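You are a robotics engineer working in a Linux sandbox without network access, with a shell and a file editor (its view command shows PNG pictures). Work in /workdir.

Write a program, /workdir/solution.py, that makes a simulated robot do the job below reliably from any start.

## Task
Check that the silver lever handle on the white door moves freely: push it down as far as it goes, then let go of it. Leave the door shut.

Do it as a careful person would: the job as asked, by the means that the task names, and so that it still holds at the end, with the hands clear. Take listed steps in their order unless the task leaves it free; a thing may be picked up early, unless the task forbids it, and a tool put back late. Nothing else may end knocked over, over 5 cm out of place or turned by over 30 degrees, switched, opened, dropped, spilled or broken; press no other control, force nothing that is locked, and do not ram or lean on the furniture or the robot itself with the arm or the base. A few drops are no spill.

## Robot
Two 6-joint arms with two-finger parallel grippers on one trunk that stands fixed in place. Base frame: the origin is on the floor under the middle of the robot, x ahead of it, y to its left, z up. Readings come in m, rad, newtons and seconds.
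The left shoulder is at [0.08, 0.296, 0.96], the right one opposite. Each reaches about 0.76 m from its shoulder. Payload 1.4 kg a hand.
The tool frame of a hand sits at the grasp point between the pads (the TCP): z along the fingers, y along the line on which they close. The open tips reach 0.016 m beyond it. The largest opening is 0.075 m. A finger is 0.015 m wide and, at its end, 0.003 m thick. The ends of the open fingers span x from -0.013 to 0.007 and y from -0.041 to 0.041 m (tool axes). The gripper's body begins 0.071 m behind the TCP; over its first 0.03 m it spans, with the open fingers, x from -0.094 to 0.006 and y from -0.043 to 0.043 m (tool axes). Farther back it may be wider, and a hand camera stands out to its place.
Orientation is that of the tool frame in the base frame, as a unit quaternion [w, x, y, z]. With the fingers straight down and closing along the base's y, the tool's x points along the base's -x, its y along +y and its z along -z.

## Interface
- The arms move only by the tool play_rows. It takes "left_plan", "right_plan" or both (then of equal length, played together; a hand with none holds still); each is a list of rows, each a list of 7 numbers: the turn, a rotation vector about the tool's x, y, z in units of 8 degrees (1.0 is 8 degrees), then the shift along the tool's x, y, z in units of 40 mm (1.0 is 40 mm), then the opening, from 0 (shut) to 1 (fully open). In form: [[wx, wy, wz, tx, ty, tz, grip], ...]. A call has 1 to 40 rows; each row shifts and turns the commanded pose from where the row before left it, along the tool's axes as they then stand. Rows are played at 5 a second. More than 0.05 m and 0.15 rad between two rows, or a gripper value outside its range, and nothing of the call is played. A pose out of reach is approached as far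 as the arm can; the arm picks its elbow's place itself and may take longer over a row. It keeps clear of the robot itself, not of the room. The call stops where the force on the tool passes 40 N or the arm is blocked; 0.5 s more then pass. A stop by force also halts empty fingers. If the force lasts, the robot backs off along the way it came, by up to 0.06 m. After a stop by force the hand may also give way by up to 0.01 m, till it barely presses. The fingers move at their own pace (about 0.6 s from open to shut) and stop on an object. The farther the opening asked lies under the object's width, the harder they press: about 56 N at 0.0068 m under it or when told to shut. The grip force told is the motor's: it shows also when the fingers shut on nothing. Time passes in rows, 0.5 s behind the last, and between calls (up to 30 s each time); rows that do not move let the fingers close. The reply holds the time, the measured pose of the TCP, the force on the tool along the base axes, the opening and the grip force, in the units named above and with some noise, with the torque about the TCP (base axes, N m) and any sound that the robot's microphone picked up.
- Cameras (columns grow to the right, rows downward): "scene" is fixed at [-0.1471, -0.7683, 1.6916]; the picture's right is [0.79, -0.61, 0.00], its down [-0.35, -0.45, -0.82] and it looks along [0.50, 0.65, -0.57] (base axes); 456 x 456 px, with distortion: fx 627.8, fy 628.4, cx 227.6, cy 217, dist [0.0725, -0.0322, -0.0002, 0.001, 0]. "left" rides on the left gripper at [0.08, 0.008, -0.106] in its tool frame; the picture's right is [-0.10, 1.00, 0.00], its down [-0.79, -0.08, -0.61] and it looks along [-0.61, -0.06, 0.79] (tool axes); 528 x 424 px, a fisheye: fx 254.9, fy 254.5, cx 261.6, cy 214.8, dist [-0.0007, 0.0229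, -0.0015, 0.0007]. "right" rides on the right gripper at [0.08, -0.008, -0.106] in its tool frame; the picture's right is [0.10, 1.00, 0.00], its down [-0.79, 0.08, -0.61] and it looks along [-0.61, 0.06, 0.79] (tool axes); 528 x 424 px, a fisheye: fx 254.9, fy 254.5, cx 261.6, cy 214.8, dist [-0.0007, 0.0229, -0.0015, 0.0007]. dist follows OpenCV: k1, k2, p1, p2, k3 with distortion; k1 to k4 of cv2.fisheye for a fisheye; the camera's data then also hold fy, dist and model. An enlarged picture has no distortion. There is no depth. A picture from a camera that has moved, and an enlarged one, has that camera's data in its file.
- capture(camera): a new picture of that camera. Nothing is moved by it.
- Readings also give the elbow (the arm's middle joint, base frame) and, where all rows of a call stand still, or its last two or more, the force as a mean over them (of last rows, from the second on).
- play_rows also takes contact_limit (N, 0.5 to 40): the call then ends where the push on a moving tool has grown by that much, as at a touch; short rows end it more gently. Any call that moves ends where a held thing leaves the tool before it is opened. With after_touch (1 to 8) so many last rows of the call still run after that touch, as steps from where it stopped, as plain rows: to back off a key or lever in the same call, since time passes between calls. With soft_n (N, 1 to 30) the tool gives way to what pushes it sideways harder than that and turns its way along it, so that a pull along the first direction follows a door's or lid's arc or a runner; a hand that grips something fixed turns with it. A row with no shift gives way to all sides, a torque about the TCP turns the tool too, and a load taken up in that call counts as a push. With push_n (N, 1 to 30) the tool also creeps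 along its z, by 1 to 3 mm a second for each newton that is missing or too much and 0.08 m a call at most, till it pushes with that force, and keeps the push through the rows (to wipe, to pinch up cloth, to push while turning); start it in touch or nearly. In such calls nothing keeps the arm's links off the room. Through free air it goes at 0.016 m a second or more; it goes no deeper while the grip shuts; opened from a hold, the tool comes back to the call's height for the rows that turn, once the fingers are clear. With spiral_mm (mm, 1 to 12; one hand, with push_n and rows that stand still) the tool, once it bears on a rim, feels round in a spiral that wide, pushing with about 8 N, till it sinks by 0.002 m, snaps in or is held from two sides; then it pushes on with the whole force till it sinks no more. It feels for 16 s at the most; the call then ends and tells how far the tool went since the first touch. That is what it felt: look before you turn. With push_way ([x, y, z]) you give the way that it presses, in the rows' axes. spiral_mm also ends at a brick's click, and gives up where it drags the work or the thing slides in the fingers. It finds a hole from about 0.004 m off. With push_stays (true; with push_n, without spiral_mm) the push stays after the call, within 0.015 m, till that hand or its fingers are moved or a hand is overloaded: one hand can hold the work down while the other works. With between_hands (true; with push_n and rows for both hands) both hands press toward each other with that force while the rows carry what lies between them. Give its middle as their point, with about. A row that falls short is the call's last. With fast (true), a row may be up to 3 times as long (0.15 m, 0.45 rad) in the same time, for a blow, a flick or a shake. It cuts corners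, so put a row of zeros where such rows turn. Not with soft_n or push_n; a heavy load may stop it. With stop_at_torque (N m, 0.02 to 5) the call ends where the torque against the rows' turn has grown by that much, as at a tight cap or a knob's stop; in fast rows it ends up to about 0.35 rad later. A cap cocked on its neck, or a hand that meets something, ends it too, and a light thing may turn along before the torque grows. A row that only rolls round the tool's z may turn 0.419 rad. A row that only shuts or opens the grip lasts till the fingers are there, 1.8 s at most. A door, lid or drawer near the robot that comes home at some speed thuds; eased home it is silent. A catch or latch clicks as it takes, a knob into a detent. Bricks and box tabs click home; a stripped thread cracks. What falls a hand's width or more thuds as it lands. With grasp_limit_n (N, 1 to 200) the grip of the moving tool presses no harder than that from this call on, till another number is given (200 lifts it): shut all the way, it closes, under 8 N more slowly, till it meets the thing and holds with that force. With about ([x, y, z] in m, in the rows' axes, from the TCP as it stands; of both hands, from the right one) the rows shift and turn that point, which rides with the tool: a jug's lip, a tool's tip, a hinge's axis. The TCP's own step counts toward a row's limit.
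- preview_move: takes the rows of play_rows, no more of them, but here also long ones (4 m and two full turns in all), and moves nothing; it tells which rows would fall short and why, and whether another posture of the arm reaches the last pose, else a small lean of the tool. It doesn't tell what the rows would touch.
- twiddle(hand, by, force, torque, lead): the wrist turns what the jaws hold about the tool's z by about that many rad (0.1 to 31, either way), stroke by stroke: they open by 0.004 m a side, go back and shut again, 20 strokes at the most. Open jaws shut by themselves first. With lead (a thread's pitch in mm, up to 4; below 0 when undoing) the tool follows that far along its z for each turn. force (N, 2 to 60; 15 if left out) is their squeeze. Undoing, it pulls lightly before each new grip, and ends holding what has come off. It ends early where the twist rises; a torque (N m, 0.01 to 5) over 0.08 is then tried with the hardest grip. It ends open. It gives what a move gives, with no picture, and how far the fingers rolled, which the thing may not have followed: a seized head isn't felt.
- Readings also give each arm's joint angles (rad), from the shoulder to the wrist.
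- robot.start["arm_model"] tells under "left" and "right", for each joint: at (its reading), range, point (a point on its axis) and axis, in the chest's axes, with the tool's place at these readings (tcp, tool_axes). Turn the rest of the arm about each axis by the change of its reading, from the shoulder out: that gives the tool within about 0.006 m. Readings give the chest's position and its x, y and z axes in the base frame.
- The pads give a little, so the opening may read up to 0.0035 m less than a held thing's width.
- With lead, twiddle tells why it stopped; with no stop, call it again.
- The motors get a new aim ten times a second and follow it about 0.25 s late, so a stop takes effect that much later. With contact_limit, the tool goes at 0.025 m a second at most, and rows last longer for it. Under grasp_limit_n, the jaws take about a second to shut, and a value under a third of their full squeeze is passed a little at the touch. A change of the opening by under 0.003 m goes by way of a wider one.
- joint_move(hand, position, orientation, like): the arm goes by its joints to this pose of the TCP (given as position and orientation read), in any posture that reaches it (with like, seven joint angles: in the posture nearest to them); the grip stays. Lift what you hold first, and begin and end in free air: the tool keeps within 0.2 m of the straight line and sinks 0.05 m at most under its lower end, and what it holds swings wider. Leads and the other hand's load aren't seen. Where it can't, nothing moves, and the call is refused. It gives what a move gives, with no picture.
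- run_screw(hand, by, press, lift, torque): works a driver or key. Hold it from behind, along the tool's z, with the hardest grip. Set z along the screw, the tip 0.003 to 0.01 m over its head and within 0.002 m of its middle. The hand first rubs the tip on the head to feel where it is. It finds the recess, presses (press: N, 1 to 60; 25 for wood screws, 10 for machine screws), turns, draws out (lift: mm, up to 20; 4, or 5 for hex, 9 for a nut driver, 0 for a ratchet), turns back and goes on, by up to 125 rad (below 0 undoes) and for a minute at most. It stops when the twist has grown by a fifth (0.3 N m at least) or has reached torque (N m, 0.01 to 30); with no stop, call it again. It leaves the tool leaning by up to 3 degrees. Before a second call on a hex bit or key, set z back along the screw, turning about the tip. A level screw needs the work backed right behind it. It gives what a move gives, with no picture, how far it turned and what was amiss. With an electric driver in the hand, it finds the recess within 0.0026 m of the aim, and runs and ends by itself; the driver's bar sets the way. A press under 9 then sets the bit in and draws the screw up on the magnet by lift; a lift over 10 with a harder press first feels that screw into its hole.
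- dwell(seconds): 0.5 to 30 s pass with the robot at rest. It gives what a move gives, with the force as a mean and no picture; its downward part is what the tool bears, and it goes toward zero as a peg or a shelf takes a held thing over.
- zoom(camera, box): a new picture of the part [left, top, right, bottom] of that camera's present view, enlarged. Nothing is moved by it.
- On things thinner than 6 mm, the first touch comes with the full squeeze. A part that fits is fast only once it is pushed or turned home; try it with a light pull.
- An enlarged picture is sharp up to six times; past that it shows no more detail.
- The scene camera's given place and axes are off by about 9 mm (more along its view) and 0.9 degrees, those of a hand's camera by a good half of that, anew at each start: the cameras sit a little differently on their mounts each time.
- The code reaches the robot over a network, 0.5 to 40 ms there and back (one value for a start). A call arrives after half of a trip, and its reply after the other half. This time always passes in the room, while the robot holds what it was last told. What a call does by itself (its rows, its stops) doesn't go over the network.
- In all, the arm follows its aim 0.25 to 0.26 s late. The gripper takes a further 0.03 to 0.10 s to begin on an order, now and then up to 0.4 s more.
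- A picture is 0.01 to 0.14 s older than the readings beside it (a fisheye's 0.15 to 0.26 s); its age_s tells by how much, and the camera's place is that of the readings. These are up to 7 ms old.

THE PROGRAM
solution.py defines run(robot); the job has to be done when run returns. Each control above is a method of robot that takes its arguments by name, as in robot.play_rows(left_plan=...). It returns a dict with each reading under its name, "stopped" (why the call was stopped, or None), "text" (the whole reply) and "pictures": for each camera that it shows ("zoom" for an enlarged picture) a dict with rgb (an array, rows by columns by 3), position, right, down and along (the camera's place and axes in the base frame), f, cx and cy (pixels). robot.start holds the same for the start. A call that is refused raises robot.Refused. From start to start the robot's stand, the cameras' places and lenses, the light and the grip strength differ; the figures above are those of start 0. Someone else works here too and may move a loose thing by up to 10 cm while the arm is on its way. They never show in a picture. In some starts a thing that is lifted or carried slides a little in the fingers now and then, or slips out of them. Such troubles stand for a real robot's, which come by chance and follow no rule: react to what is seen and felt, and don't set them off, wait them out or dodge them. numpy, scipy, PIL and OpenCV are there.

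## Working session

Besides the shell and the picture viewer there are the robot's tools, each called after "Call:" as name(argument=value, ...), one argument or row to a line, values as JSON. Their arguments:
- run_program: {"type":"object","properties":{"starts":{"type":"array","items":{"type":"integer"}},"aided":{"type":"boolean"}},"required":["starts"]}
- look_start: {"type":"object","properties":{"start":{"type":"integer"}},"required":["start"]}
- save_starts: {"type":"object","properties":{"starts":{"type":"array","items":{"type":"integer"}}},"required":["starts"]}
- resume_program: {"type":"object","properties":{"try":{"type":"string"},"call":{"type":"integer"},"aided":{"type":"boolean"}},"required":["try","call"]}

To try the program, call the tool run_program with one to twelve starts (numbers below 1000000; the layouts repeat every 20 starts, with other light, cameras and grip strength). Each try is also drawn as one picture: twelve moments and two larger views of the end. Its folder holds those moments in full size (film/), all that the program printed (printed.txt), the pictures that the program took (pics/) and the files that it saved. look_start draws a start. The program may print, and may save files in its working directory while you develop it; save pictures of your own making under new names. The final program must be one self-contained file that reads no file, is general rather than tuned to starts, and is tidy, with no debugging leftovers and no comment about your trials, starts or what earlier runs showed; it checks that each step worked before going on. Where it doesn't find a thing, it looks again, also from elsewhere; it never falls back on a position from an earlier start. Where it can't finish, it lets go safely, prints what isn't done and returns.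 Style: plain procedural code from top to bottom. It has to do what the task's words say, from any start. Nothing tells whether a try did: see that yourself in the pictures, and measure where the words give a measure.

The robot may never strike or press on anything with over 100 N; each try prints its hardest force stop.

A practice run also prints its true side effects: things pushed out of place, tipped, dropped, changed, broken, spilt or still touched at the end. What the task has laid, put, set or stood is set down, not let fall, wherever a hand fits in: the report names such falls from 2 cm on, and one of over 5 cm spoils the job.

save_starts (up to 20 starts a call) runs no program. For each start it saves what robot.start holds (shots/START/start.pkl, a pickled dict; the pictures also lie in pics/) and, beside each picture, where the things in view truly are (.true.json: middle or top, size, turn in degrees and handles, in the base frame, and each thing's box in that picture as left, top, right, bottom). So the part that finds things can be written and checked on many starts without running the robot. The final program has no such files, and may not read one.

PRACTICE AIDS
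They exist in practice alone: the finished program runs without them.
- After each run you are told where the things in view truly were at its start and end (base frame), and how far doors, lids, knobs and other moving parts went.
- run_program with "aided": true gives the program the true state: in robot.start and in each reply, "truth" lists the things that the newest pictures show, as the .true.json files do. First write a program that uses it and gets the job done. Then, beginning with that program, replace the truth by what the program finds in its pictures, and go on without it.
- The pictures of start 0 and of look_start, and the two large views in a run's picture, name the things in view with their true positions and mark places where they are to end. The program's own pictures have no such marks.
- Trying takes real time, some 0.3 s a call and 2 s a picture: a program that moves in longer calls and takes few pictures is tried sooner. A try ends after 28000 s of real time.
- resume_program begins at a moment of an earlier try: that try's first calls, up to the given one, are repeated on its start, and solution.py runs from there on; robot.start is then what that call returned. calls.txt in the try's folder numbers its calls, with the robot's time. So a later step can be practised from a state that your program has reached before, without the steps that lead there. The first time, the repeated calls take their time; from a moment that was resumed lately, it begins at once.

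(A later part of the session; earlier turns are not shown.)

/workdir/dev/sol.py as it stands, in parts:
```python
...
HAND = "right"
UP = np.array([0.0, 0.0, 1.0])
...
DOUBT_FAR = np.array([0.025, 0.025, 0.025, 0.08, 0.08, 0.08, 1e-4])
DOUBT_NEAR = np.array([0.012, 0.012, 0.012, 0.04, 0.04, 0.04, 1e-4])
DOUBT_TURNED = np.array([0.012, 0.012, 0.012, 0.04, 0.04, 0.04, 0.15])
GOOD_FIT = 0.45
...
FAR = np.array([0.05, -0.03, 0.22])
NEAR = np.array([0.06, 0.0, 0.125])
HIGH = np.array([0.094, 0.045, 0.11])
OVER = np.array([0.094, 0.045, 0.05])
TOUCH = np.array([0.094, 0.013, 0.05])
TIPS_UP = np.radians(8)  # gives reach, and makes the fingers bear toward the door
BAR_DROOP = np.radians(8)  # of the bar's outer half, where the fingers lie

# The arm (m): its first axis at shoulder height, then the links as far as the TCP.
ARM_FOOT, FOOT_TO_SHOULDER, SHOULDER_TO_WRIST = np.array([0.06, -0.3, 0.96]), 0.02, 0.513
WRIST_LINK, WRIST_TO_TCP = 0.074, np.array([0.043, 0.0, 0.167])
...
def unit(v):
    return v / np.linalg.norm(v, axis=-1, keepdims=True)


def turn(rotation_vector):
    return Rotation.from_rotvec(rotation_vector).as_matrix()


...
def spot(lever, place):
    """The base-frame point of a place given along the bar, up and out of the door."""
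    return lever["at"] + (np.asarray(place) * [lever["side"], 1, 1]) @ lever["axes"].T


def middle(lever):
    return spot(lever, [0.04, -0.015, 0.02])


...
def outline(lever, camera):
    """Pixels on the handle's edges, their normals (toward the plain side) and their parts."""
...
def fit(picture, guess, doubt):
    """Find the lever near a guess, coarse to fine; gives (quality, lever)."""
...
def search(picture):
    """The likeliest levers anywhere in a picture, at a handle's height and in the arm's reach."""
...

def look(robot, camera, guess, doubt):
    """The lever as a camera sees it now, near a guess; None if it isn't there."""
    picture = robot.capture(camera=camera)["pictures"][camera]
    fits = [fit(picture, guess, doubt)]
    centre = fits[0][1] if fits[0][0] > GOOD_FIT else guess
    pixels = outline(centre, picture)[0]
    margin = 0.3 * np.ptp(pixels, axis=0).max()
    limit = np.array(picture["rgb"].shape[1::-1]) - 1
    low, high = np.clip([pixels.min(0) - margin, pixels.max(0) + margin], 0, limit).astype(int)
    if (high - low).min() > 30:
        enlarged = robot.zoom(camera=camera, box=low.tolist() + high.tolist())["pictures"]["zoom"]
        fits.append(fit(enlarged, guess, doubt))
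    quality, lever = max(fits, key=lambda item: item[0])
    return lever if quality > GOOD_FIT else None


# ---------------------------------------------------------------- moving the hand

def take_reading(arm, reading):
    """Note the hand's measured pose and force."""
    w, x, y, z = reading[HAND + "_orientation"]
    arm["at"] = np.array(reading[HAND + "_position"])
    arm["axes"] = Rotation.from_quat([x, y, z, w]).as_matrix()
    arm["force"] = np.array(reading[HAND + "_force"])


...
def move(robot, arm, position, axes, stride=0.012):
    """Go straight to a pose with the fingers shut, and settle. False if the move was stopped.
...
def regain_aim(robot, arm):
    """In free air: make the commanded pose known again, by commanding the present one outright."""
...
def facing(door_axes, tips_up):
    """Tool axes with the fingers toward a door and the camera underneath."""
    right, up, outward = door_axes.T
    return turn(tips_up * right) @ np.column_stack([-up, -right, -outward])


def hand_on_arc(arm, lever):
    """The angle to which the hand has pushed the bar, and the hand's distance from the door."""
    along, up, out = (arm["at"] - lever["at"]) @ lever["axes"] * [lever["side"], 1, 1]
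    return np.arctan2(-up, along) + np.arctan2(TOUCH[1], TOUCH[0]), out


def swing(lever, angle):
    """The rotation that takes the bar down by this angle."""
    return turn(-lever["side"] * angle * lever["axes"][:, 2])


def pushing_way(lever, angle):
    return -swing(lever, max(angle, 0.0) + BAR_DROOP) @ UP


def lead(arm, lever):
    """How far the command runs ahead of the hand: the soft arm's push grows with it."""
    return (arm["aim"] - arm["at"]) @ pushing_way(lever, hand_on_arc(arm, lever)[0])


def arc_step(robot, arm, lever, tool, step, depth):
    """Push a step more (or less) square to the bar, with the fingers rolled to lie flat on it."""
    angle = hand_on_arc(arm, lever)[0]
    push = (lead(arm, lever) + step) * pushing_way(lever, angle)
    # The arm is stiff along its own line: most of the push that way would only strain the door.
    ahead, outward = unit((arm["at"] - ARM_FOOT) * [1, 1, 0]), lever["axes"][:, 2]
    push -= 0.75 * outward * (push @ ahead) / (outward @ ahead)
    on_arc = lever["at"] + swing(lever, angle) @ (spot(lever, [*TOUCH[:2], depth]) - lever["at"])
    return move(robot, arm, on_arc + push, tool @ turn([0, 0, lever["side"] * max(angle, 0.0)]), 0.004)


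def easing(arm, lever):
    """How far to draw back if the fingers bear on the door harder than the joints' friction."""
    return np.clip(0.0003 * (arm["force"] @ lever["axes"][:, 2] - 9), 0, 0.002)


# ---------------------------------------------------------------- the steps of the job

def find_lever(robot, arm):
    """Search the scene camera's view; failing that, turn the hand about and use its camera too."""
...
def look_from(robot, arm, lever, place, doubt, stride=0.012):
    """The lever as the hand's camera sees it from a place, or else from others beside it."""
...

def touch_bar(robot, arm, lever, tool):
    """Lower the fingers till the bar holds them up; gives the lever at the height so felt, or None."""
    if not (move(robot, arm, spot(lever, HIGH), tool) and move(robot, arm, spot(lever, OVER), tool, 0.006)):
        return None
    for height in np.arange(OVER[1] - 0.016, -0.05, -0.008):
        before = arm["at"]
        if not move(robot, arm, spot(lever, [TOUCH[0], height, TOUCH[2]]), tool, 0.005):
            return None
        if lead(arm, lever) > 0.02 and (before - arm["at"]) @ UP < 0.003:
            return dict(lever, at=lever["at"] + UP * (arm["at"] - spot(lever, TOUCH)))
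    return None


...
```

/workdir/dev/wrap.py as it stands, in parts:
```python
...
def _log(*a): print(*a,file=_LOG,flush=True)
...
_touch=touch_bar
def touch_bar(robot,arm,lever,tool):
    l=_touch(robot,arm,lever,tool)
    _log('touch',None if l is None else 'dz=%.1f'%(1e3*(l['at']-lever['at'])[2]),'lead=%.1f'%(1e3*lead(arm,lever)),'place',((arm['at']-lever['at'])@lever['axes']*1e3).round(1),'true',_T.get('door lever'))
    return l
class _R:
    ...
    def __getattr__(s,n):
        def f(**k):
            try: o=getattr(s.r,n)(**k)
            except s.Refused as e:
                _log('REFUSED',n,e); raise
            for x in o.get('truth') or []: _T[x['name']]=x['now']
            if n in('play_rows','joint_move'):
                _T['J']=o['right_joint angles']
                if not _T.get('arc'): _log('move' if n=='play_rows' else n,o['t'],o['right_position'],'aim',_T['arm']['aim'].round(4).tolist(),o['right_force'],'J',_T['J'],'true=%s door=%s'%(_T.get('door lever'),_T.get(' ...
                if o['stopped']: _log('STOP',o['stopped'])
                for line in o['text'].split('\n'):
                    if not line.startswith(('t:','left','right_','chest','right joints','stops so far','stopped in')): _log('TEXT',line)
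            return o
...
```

View /workdir/dev/o.png

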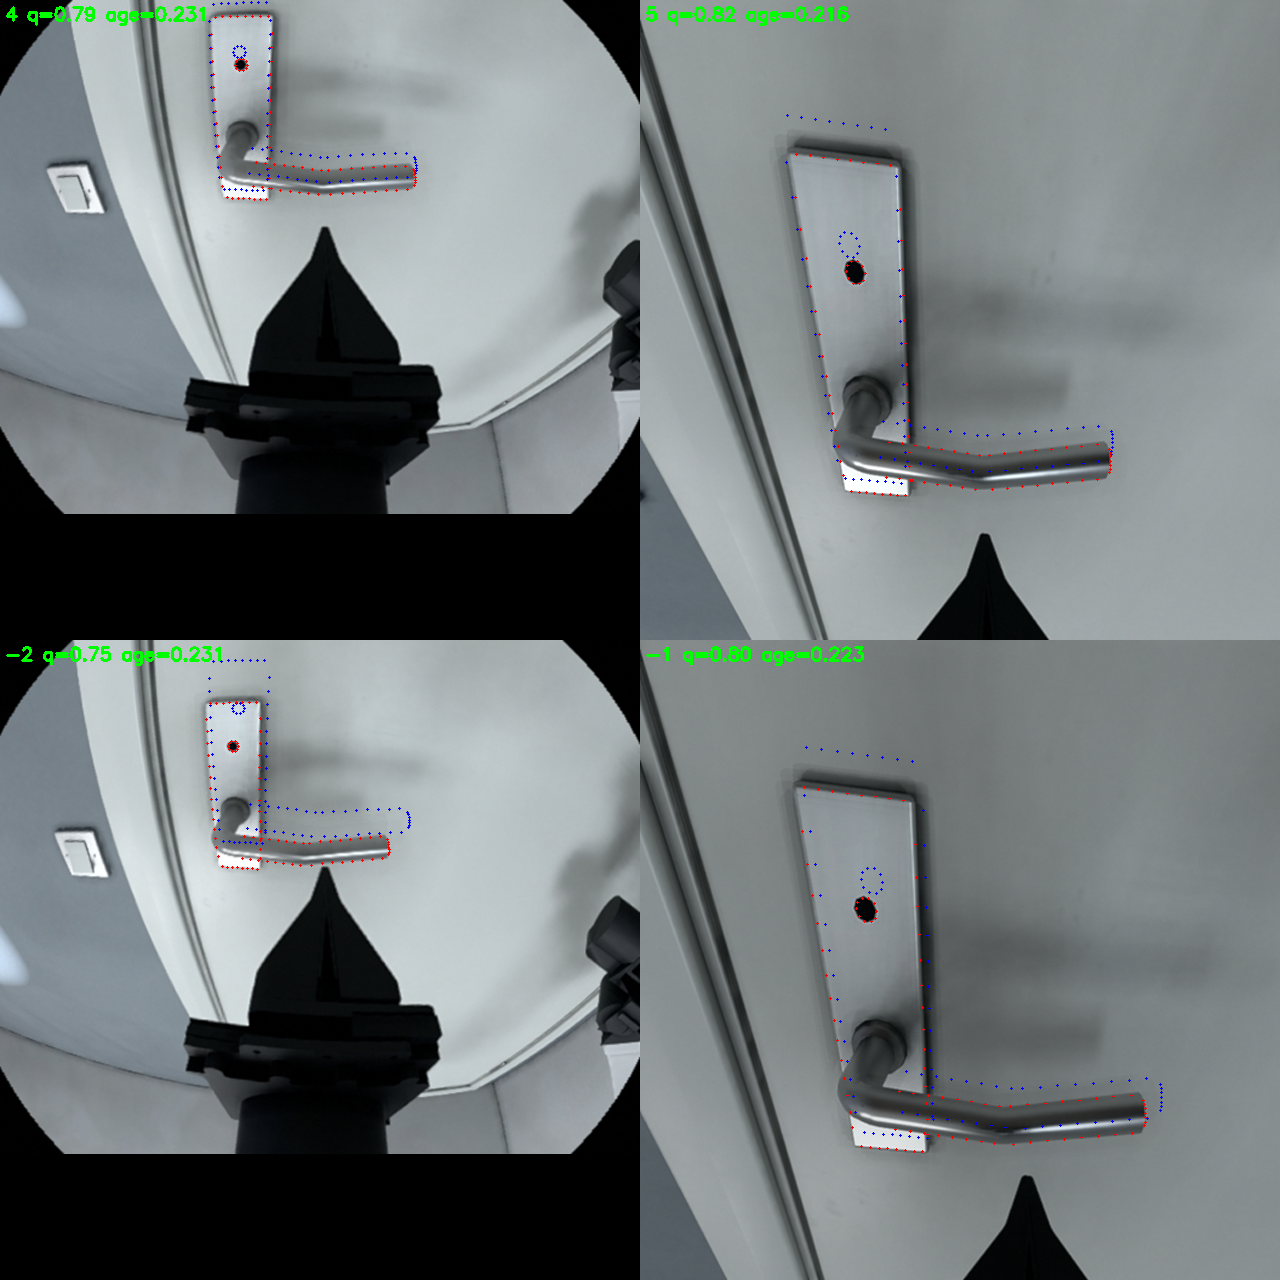

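```bash
cd /workdir; python3 - <<'E'
s=open('dev/sol.py').read()
a=s.index('def look(robot'); b=s.index('# ---------------------------------------------------------------- moving the hand')
s=s[:a]+'''def sightings(robot, camera, guess, doubt):
    """The good fits near a guess in a new picture and in an enlarged one, the best first."""
    picture = robot.capture(camera=camera)["pictures"][camera]
    fits = [fit(picture, guess, doubt)]
    pixels = outline(fits[0][1] if fits[0][0] > GOOD_FIT else guess, picture)[0]
    margin = 0.3 * np.ptp(pixels, axis=0).max()
    limit = np.array(picture["rgb"].shape[1::-1]) - 1
    low, high = np.clip([pixels.min(0) - margin, pixels.max(0) + margin], 0, limit).astype(int)
    if (high - low).min() > 30:
        enlarged = robot.zoom(camera=camera, box=low.tolist() + high.tolist())["pictures"]["zoom"]
        fits.append(fit(enlarged, guess, doubt))
    return [lever for quality, lever in sorted(fits, key=lambda item: -item[0]) if quality > GOOD_FIT]


def look(robot, camera, guess, doubt):
    """The lever as a camera sees it near a guess, or None. Looks again while its views disagree."""
    for _ in range(3):
        levers = sightings(robot, camera, guess, doubt)
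        if not levers:
            return None
        if np.linalg.norm(middle(levers[0]) - middle(levers[-1])) < doubt[0] / 3:
            break
        robot.dwell(seconds=0.5)
    return levers[0]


'''+s[b:]
a=s.index('def arc_step'); b=s.index('def easing')
s=s[:a]+'''def arc_step(robot, arm, lever, tool, step, depth):
    """Push a step more (or less) square to the bar, with the fingers rolled to lie flat on it."""
    angle = hand_on_arc(arm, lever)[0]
    push = (lead(arm, lever) + step) * pushing_way(lever, angle)
    # The arm is stiff along its own line: most of the push that way would only strain the door.
    ahead, outward = unit((arm["at"] - ARM_FOOT) * [1, 1, 0]), lever["axes"][:, 2]
    push -= 0.75 * outward * (push @ ahead) / (outward @ ahead)
    on_arc = lever["at"] + swing(lever, angle) @ (spot(lever, [*TOUCH[:2], depth]) - lever["at"])
    before = dict(arm)
    if move(robot, arm, on_arc + push, tool @ turn([0, 0, lever["side"] * max(angle, 0.0)]), 0.004):
        return True
    # A stop leaves the command where the hand was held, and the bar then lifts the hand off it.
    arm.update(aim=before["at"], aim_axes=before["axes"])
    return False


'''+s[b:]
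a=s.index('def touch_bar')
s=s[:a]+'''def touch_bar(robot, arm, lever, tool, raised):
    """Lower the fingers till the bar holds them up; gives the lever at the height so felt, or None."""
    if move(robot, arm, spot(lever, HIGH), raised) and move(robot, arm, spot(lever, OVER), raised, 0.005):
        for height in np.arange(OVER[1] - 0.016, -0.055, -0.008):
            if not move(robot, arm, spot(lever, [TOUCH[0], height, TOUCH[2]]), tool, 0.004):
                break
            if lead(arm, lever) > 0.024:
                return dict(lever, at=lever["at"] + UP * (arm["at"] - spot(lever, TOUCH)))
    return None


def push_down(robot, arm, lever, tool, seen):
    """Push along the arc till more push brings no more travel.

    Gives the lever as seen at its stop (or None), and the distance from the door last commanded.
    """
    stalls, down, depth = 0, None, TOUCH[2]
    for _ in range(50):
        before = hand_on_arc(arm, lever)[0]
        depth += easing(arm, lever)
        if not arc_step(robot, arm, lever, tool, 0.007, depth):
            return down, hand_on_arc(arm, lever)[1]
        angle = hand_on_arc(arm, lever)[0]
        if angle > SLIPPED or lead(arm, lever) > 0.12:
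            break
        if angle < LEAST_TRAVEL or angle - before > np.radians(1):
            stalls, down = 0, None
            continue
        stalls += 1
        down = down or look(robot, HAND, dict(seen, angle=angle), DOUBT_TURNED)
        if down and down["angle"] < LEAST_TRAVEL:
            stalls, down = 0, None
        if stalls == 3:
            return down, depth
    return None, depth


def let_up(robot, arm, lever, tool, depth):
    """Rise with the bar, edging toward the door for as long as that is unlatched."""
    deepest = hand_on_arc(arm, lever)[1]
    for _ in range(25):
        angle, out = hand_on_arc(arm, lever)
        if angle < np.radians(5):
            return
        deepest = min(deepest, out)
        depth = max(depth + easing(arm, lever) - 0.001 - (out - deepest), 0.03)
        arc_step(robot, arm, lever, tool, -0.012, depth)


def work_lever(robot, arm, seen, door_axes, ajar):
    """From in front of the lever: push it down, let it up and draw back. True if it met its stop.

    A door that stands ajar is pushed home while the lever is down.
    """
    outward = door_axes[:, 2]
    tool, raised = facing(seen["axes"], TIPS_UP), facing(seen["axes"], 2 * TIPS_UP)
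    # The hand's true tilt differs from its reading, but it travels along the room's own axes.
    at = arm["at"] - door_axes @ ((arm["at"] - seen["at"]) @ seen["axes"])
    lever = touch_bar(robot, arm, dict(seen, at=at, axes=door_axes), tool, raised)
    down = None
    if lever:
        down, depth = push_down(robot, arm, lever, tool, seen)
        if hand_on_arc(arm, lever)[0] < SLIPPED:
            if ajar:
                lever["at"] = lever["at"] - ajar * outward
                arc_step(robot, arm, lever, tool, -0.012, depth)
            let_up(robot, arm, lever, tool, depth)
            move(robot, arm, spot(lever, OVER), raised, 0.003)
    move(robot, arm, arm["aim"] + 0.07 * outward, arm["aim_axes"], 0.008)
    if arm["unsure"]:
        regain_aim(robot, arm)
    if down:
        print("The lever went down to its stop, at about %.0f degrees." % np.degrees(down["angle"]))
    else:
        print("The lever was not seen at its stop." if lever else "The fingers did not meet the lever.")
    return down is not None


def check_lever(robot, arm):
    """Do the job, with up to three pushes; gives the outcome in words."""
    lever = find_lever(robot, arm)
    if lever is None:
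        return "Not done: no lever handle was found."
    door_axes = lever["axes"]

    shut = look_from(robot, arm, lever, FAR, DOUBT_FAR, 0.025)
    shut = shut and look_from(robot, arm, shut, NEAR, DOUBT_NEAR)
    if shut is None:
        return "Not done: the hand's camera does not see the lever."

    seen, pushed, ajar = shut, False, 0.0
    for _ in range(3):
        pushed = work_lever(robot, arm, dict(seen, angle=0.0), door_axes, ajar) or pushed
        seen = look_from(robot, arm, dict(seen, angle=0.0), NEAR, DOUBT_TURNED)
        if seen is None:
            break
        gap = (middle(seen) - middle(shut)) @ door_axes[:, 2]
        ajar = gap if gap > 0.006 else 0.0
        if pushed and not ajar:
            break
    move(robot, arm, spot(seen or shut, FAR), arm["aim_axes"])

    faults = [] if pushed else ["the lever was not taken to its stop"]
    if seen is None:
        faults.append("the lever and the door could not be checked afterwards")
    elif ajar:
        faults.append("the door stands ajar by about %.0f mm" % (1000 * ajar))
    elif seen["angle"] > np.radians(8):
        faults.append("the lever did not come back up")
    if faults:
        return "Not done: %s." % "; ".join(faults)
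    return "Done: the lever moves freely and is back up; the door is shut."


def run(robot):
    arm = dict(unsure=False)
    take_reading(arm, robot.start)
    home, home_axes = arm["at"], arm["axes"]
    arm.update(aim=home, aim_axes=home_axes)
    outcome = check_lever(robot, arm)
    move(robot, arm, home, home_axes, 0.025)
    print(outcome)
'''
s=s.replace('''BAR_DROOP = np.radians(8)  # of the bar's outer half, where the fingers lie
''','''BAR_DROOP = np.radians(8)  # of the bar's outer half, where the fingers lie
LEAST_TRAVEL = np.radians(20)  # a lever that stands before this angle is not at its stop yet
SLIPPED = np.radians(70)  # a hand that gets past this angle has lost the bar
''')
open('dev/sol.py','w').write(s)
w=open('dev/wrap.py').read()
w=w.replace("def touch_bar(robot,arm,lever,tool):\n    l=_touch(robot,arm,lever,tool)","def touch_bar(robot,arm,lever,tool,raised):\n    _log('approach')\n    l=_touch(robot,arm,lever,tool,raised)")
w=w.replace("            for x in o.get('truth')","            if n=='dwell': _log('DWELL')\n            for x in o.get('truth')")
open('dev/wrap.py','w').write(w)
E
cat dev/sol.py dev/wrap.py > solution.py
cat > dev/summ.py <<'E'
import sys,glob,re,numpy as np
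for d in sorted(glob.glob(f'/workdir/runs/{sys.argv[1]}_start*'),key=lambda x:int(x.split('start')[1])):
    L=open(d+'/log.txt').read().split('\n')
    q=[float(re.search(r'q=([\d.]+)',l)[1]) for l in L if l.startswith('fit')]
    fits=[l for l in L if l.startswith('fit')]
    v=lambda l,k: float(re.search(r'\b'+k+r'=([-\d.]+)',l)[1])
    arcs=[l for l in L if l.startswith('arc')]
    dn=[l for l in arcs if l.startswith('arc +')]
    try:
        i0=L.index('approach'); i1=[i for i,l in enumerate(L) if l.startswith('touch')][0]
        mv=[[eval(x) for x in re.findall(r'\[[^\]]*\]',l)] for l in L[i0:i1] if l.startswith('move')]
        z=np.array([m[0][2] for m in mv]); az=np.array([m[1][2] for m in mv])
        free=max([(a-b) for a,b in zip(z[2:],az[2:]) if a>z[-1]+0.005] or [0])
        A=np.array([v(l,'a') for l in dn]); tr=np.diff(A)
        k=len(tr)
        while k>0 and tr[k-1]<1: k-=1
        slow=min([t for t,a in zip(tr[:k-1],A[1:]) if a>20] or [9])
        o='clear %2.0f freelead %2.0f dz %5.1f'%(1e3*(z[1]-z[-1]),1e3*free,v(L[i1],'dz'))
        o+=' | leadstop %2.0f astop %2.0f slow %.1f creep %.1f'%(v(dn[k],'lead'),A[k],slow,max([t for t in tr[k+1:] if t>-3] or [0]))
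        o+=' Fn %3.0f..%2.0f dep %2.0f..%2.0f r %2.0f..%3.0f J3 %.2f'%(min(v(l,'Fn') for l in arcs),max(v(l,'Fn') for l in arcs),min(v(l,'dep') for l in arcs),max(v(l,'dep') for l in arcs),min(v(l,'r') for l in arcs),max(v(l,'r') for l in arcs),min(m[3][3] for m in mv))
    except Exception as e: o='ERR %r'%e
    gap=re.search(r' d \[([^\]]*)\]',fits[-1])[1].split()[2]
    print('%6s'%d.split('start')[1],'q %.2f %.2f h%.2f'%(q[0],q[1],min(max(a,b) for a,b in zip(q[2::2],q[3::2]))),o,'gap',gap,'n',sum(l=='approach' for l in L),' '.join(('BLOCK' if 'blocked' in l else 'FORCE' if l.startswith('STOP') else l[:30]) for l in L if l.startswith(('STOP','REFUSED','DWELL')) or (l.startswith('TEXT') and 'thud' not in l)))
E
```

```text
(no output)
```

Call:
run_program(
  starts=[4,7,12,16,33,58,47,49,13,59,25,26],
  aided=true,
)

```text
start 4: the program ran to its end; ended at 93 s after 57 calls; force stops 0; side effects: none; picture: runs/014_start4/film.png
truly, at the start (base frame, m): door lever middle [0.746, 0.125, 1.021], turned to -0.0 degrees (shut 0.0, open 40.0); door middle [0.542, 0.33, 0.999], turned to 0.0 degrees (shut 0.0, open 100.0)
truly, at the end (base frame, m): door lever middle [0.746, 0.125, 1.021], turned to -0.0 degrees (shut 0.0, open 40.0); door middle [0.542, 0.33, 0.999], turned to 0.0 degrees (shut 0.0, open 100.0)
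truly, parts that move: door lever turns from 0 (shut) to 40 (open) degrees: -0 at the start, -0 to 40 on the way, -0 at the end; door turns from 0 (shut) to 100 (open) degrees: 0 at the start, 0 to 0 on the way, 0 at the end; light switch rocker turns from -7 (shut) to 7 (open) degrees: 7 at the start, 7 to 7 on the way, 7 at the end
The lever went down to its stop, at about 39 degrees.
Done: the lever moves freely and is back up; the door is shut.

start 7: the program ran to its end; ended at 92 s after 56 calls; force stops 0; side effects: none; picture: runs/014_start7/film.png
truly, at the start (base frame, m): door lever middle [0.746, 0.125, 1.021], turned to -0.0 degrees (shut 0.0, open 40.0); door middle [0.542, 0.33, 0.999], turned to 0.0 degrees (shut 0.0, open 100.0)
truly, at the end (base frame, m): door lever middle [0.746, 0.125, 1.021], turned to -0.0 degrees (shut 0.0, open 40.0); door middle [0.542, 0.33, 0.999], turned to 0.0 degrees (shut 0.0, open 100.0)
truly, parts that move: door lever turns from 0 (shut) to 40 (open) degrees: -0 at the start, -0 to 40 on the way, -0 at the end; door turns from 0 (shut) to 100 (open) degrees: 0 at the start, 0 to 0 on the way, 0 at the end; light switch rocker turns from -7 (shut) to 7 (open) degrees: 7 at the start, 7 to 7 on the way, 7 at the end
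The lever went down to its stop, at about 40 degrees.
Done: the lever moves freely and is back up; the door is shut.

start 12: the program ran to its end; ended at 85 s after 53 calls; force stops 0; side effects: none; picture: runs/014_start12/film.png
truly, at the start (base frame, m): door lever middle [0.746, 0.125, 1.021], turned to -0.0 degrees (shut 0.0, open 40.0); door middle [0.542, 0.33, 0.999], turned to 0.0 degrees (shut 0.0, open 100.0)
truly, at the end (base frame, m): door lever middle [0.746, 0.125, 1.021], turned to -0.0 degrees (shut 0.0, open 40.0); door middle [0.542, 0.33, 0.999], turned to 0.0 degrees (shut 0.0, open 100.0)
truly, parts that move: door lever turns from 0 (shut) to 40 (open) degrees: -0 at the start, -0 to 40 on the way, -0 at the end; door turns from 0 (shut) to 100 (open) degrees: 0 at the start, 0 to 0 on the way, 0 at the end; light switch rocker turns from -7 (shut) to 7 (open) degrees: 7 at the start, 7 to 7 on the way, 7 at the end
The lever went down to its stop, at about 40 degrees.
Done: the lever moves freely and is back up; the door is shut.

start 16: the program ran to its end; ended at 90 s after 54 calls; force stops 0; side effects: none; picture: runs/014_start16/film.png
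truly, at the start (base frame, m): door lever middle [0.746, 0.125, 1.021], turned to -0.0 degrees (shut 0.0, open 40.0); door middle [0.542, 0.33, 0.999], turned to 0.0 degrees (shut 0.0, open 100.0)
truly, at the end (base frame, m): door lever middle [0.746, 0.125, 1.021], turned to -0.0 degrees (shut 0.0, open 40.0); door middle [0.542, 0.33, 0.999], turned to 0.0 degrees (shut 0.0, open 100.0)
truly, parts that move: door lever turns from 0 (shut) to 40 (open) degrees: -0 at the start, -0 to 40 on the way, -0 at the end; door turns from 0 (shut) to 100 (open) degrees: 0 at the start, 0 to 0 on the way, 0 at the end; light switch rocker turns from -7 (shut) to 7 (open) degrees: 7 at the start, 7 to 7 on the way, 7 at the end
The lever went down to its stop, at about 40 degrees.
Done: the lever moves freely and is back up; the door is shut.

start 33: the program ran to its end; ended at 88 s after 53 calls; force stops 0; side effects: none; picture: runs/014_start33/film.png
truly, at the start (base frame, m): door lever middle [0.71, 0.09, 1.021], turned to -0.0 degrees (shut 0.0, open 40.0); door middle [0.506, 0.294, 0.999], turned to 0.0 degrees (shut 0.0, open 100.0)
truly, at the end (base frame, m): door lever middle [0.71, 0.09, 1.021], turned to -0.0 degrees (shut 0.0, open 40.0); door middle [0.506, 0.294, 0.999], turned to 0.0 degrees (shut 0.0, open 100.0)
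truly, parts that move: door lever turns from 0 (shut) to 40 (open) degrees: -0 at the start, -0 to 40 on the way, -0 at the end; door turns from 0 (shut) to 100 (open) degrees: 0 at the start, 0 to 0 on the way, 0 at the end; light switch rocker turns from -7 (shut) to 7 (open) degrees: 7 at the start, 7 to 7 on the way, 7 at the end
The lever went down to its stop, at about 39 degrees.
Done: the lever moves freely and is back up; the door is shut.

start 58: the program ran to its end; ended at 90 s after 55 calls; force stops 0; side effects: none; picture: runs/014_start58/film.png
truly, at the start (base frame, m): door lever middle [0.746, 0.125, 1.021], turned to -0.0 degrees (shut 0.0, open 40.0); door middle [0.542, 0.33, 0.999], turned to 0.0 degrees (shut 0.0, open 100.0)
truly, at the end (base frame, m): door lever middle [0.746, 0.125, 1.021], turned to -0.0 degrees (shut 0.0, open 40.0); door middle [0.542, 0.33, 0.999], turned to 0.0 degrees (shut 0.0, open 100.0)
truly, parts that move: door lever turns from 0 (shut) to 40 (open) degrees: -0 at the start, -0 to 40 on the way, -0 at the end; door turns from 0 (shut) to 100 (open) degrees: 0 at the start, 0 to 0 on the way, 0 at the end; light switch rocker turns from -7 (shut) to 7 (open) degrees: 7 at the start, 7 to 7 on the way, 7 at the end
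The lever went down to its stop, at about 39 degrees.
Done: the lever moves freely and is back up; the door is shut.

start 47: the program ran to its end; ended at 90 s after 56 calls; force stops 0; side effects: none; picture: runs/014_start47/film.png
truly, at the start (base frame, m): door lever middle [0.746, 0.125, 1.021], turned to -0.0 degrees (shut 0.0, open 40.0); door middle [0.542, 0.33, 0.999], turned to 0.0 degrees (shut 0.0, open 100.0)
truly, at the end (base frame, m): door lever middle [0.746, 0.125, 1.021], turned to -0.0 degrees (shut 0.0, open 40.0); door middle [0.542, 0.329, 0.999], turned to 0.0 degrees (shut 0.0, open 100.0)
truly, parts that move: door lever turns from 0 (shut) to 40 (open) degrees: -0 at the start, -0 to 40 on the way, -0 at the end; door turns from 0 (shut) to 100 (open) degrees: 0 at the start, 0 to 0 on the way, 0 at the end; light switch rocker turns from -7 (shut) to 7 (open) degrees: 7 at the start, 7 to 7 on the way, 7 at the end
The lever went down to its stop, at about 40 degrees.
Done: the lever moves freely and is back up; the door is shut.

start 49: the program ran to its end; ended at 88 s after 54 calls; force stops 0; side effects: none; picture: runs/014_start49/film.png
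truly, at the start (base frame, m): door lever middle [0.675, 0.125, 1.021], turned to -0.0 degrees (shut 0.0, open 40.0); door middle [0.471, 0.33, 0.999], turned to 0.0 degrees (shut 0.0, open 100.0)
truly, at the end (base frame, m): door lever middle [0.675, 0.125, 1.021], turned to -0.0 degrees (shut 0.0, open 40.0); door middle [0.471, 0.33, 0.999], turned to 0.0 degrees (shut 0.0, open 100.0)
truly, parts that move: door lever turns from 0 (shut) to 40 (open) degrees: -0 at the start, -0 to 40 on the way, -0 at the end; door turns from 0 (shut) to 100 (open) degrees: 0 at the start, 0 to 0 on the way, 0 at the end; light switch rocker turns from -7 (shut) to 7 (open) degrees: 7 at the start, 7 to 7 on the way, 7 at the end
The lever went down to its stop, at about 40 degrees.
Done: the lever moves freely and is back up; the door is shut.

start 13: the program ran to its end; ended at 89 s after 54 calls; force stops 0; side effects: none; picture: runs/014_start13/film.png
truly, at the start (base frame, m): door lever middle [0.71, 0.09, 1.021], turned to -0.0 degrees (shut 0.0, open 40.0); door middle [0.506, 0.294, 0.999], turned to 0.0 degrees (shut 0.0, open 100.0)
truly, at the end (base frame, m): door lever middle [0.71, 0.09, 1.021], turned to -0.0 degrees (shut 0.0, open 40.0); door middle [0.506, 0.294, 0.999], turned to 0.0 degrees (shut 0.0, open 100.0)
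truly, parts that move: door lever turns from 0 (shut) to 40 (open) degrees: -0 at the start, -0 to 40 on the way, -0 at the end; door turns from 0 (shut) to 100 (open) degrees: 0 at the start, 0 to 0 on the way, 0 at the end; light switch rocker turns from -7 (shut) to 7 (open) degrees: 7 at the start, 7 to 7 on the way, 7 at the end
The lever went down to its stop, at about 40 degrees.
Done: the lever moves freely and is back up; the door is shut.

start 59: the program ran to its end; ended at 84 s after 53 calls; force stops 0; side effects: none; picture: runs/014_start59/film.png
truly, at the start (base frame, m): door lever middle [0.71, 0.09, 1.021], turned to -0.0 degrees (shut 0.0, open 40.0); door middle [0.506, 0.294, 0.999], turned to 0.0 degrees (shut 0.0, open 100.0)
truly, at the end (base frame, m): door lever middle [0.71, 0.09, 1.021], turned to -0.0 degrees (shut 0.0, open 40.0); door middle [0.506, 0.294, 0.999], turned to 0.0 degrees (shut 0.0, open 100.0)
truly, parts that move: door lever turns from 0 (shut) to 40 (open) degrees: -0 at the start, -0 to 40 on the way, -0 at the end; door turns from 0 (shut) to 100 (open) degrees: 0 at the start, 0 to 0 on the way, 0 at the end; light switch rocker turns from -7 (shut) to 7 (open) degrees: 7 at the start, 7 to 7 on the way, 7 at the end
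The lever went down to its stop, at about 39 degrees.
Done: the lever moves freely and is back up; the door is shut.

start 25: the program ran to its end; ended at 87 s after 53 calls; force stops 0; side effects: none; picture: runs/014_start25/film.png
truly, at the start (base frame, m): door lever middle [0.71, 0.09, 1.021], turned to -0.0 degrees (shut 0.0, open 40.0); door middle [0.506, 0.294, 0.999], turned to 0.0 degrees (shut 0.0, open 100.0)
truly, at the end (base frame, m): door lever middle [0.71, 0.09, 1.021], turned to -0.0 degrees (shut 0.0, open 40.0); door middle [0.506, 0.294, 0.999], turned to 0.0 degrees (shut 0.0, open 100.0)
truly, parts that move: door lever turns from 0 (shut) to 40 (open) degrees: -0 at the start, -0 to 40 on the way, -0 at the end; door turns from 0 (shut) to 100 (open) degrees: 0 at the start, 0 to 0 on the way, 0 at the end; light switch rocker turns from -7 (shut) to 7 (open) degrees: 7 at the start, 7 to 7 on the way, 7 at the end
The lever went down to its stop, at about 39 degrees.
Done: the lever moves freely and is back up; the door is shut.

start 26: the program ran to its end; ended at 88 s after 54 calls; force stops 0; side effects: none; picture: runs/014_start26/film.png
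truly, at the start (base frame, m): door lever middle [0.675, 0.125, 1.021], turned to -0.0 degrees (shut 0.0, open 40.0); door middle [0.471, 0.33, 0.999], turned to 0.0 degrees (shut 0.0, open 100.0)
truly, at the end (base frame, m): door lever middle [0.675, 0.125, 1.021], turned to -0.0 degrees (shut 0.0, open 40.0); door middle [0.471, 0.33, 0.999], turned to 0.0 degrees (shut 0.0, open 100.0)
truly, parts that move: door lever turns from 0 (shut) to 40 (open) degrees: -0 at the start, -0 to 40 on the way, -0 at the end; door turns from 0 (shut) to 100 (open) degrees: 0 at the start, 0 to 0 on the way, 0 at the end; light switch rocker turns from -7 (shut) to 7 (open) degrees: 7 at the start, 7 to 7 on the way, 7 at the end
The lever went down to its stop, at about 40 degrees.
Done: the lever moves freely and is back up; the door is shut.
```

```bash
cd /workdir; python3 dev/summ.py 014
```

```text
     4 q 0.45 0.58 h0.80 clear 42 freelead 13 dz  -2.9 | leadstop 58 astop 40 slow 1.5 creep 0.2 Fn  -3..11 dep 40..52 r 89.. 96 J3 0.85 gap 1.5 n 1 
     7 q 0.44 0.70 h0.76 clear 42 freelead -3 dz  -1.1 | leadstop 48 astop 43 slow 1.4 creep 0.3 Fn  -6..10 dep 40..52 r 88.. 97 J3 1.04 gap 1.7 n 1 
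    12 q 0.66 0.72 h0.76 clear 48 freelead 11 dz  -5.7 | leadstop 56 astop 42 slow 2.0 creep 0.3 Fn  -7..11 dep 42..50 r 91.. 98 J3 0.60 gap 2. n 1 BLOCK
    13 q 0.55 0.52 h0.73 clear 32 freelead  0 dz   4.4 | leadstop 50 astop 42 slow 2.5 creep 0.4 Fn  -1.. 8 dep 38..50 r 91.. 98 J3 1.43 gap 1.7 n 1 
    16 q 0.38 0.65 h0.78 clear 40 freelead -2 dz  -1.5 | leadstop 53 astop 41 slow 1.7 creep 0.2 Fn  -5..12 dep 42..52 r 92.. 97 J3 0.91 gap 0.8 n 1 
    25 q 0.57 0.74 h0.75 clear 37 freelead  0 dz   1.2 | leadstop 38 astop 42 slow 3.7 creep 0.3 Fn  -1..12 dep 43..54 r 91..101 J3 1.46 gap 1.3 n 1 
    26 q 0.65 0.70 h0.76 clear 38 freelead 10 dz   2.2 | leadstop 49 astop 41 slow 2.5 creep 0.1 Fn  -2..10 dep 40..50 r 90.. 97 J3 1.42 gap 1.7 n 1 
    33 q 0.47 0.69 h0.71 clear 28 freelead  0 dz   9.3 | leadstop 46 astop 43 slow 2.4 creep 0.2 Fn  -3..10 dep 39..50 r 91.. 99 J3 1.45 gap 1. n 1 
    47 q 0.55 0.65 h0.71 clear 36 freelead  0 dz   2.5 | leadstop 50 astop 44 slow 1.9 creep 0.4 Fn  -4..12 dep 39..51 r 90.. 98 J3 1.18 gap 1.9 n 1 
    49 q 0.65 0.74 h0.75 clear 36 freelead  0 dz   2.5 | leadstop 51 astop 41 slow 2.6 creep 0.1 Fn  -1..10 dep 37..50 r 92..100 J3 1.40 gap 1.9 n 1 
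    58 q 0.41 0.70 h0.74 clear 33 freelead  0 dz   6.6 | leadstop 52 astop 41 slow 2.5 creep 0.2 Fn  -3..14 dep 42..52 r 90.. 99 J3 1.06 gap 0.8 n 1 
    59 q 0.54 0.60 h0.75 clear 35 freelead  0 dz   4.7 | leadstop 48 astop 39 slow 2.3 creep 0.1 Fn   1..13 dep 42..52 r 90..101 J3 1.43 gap 1. n 1 
```

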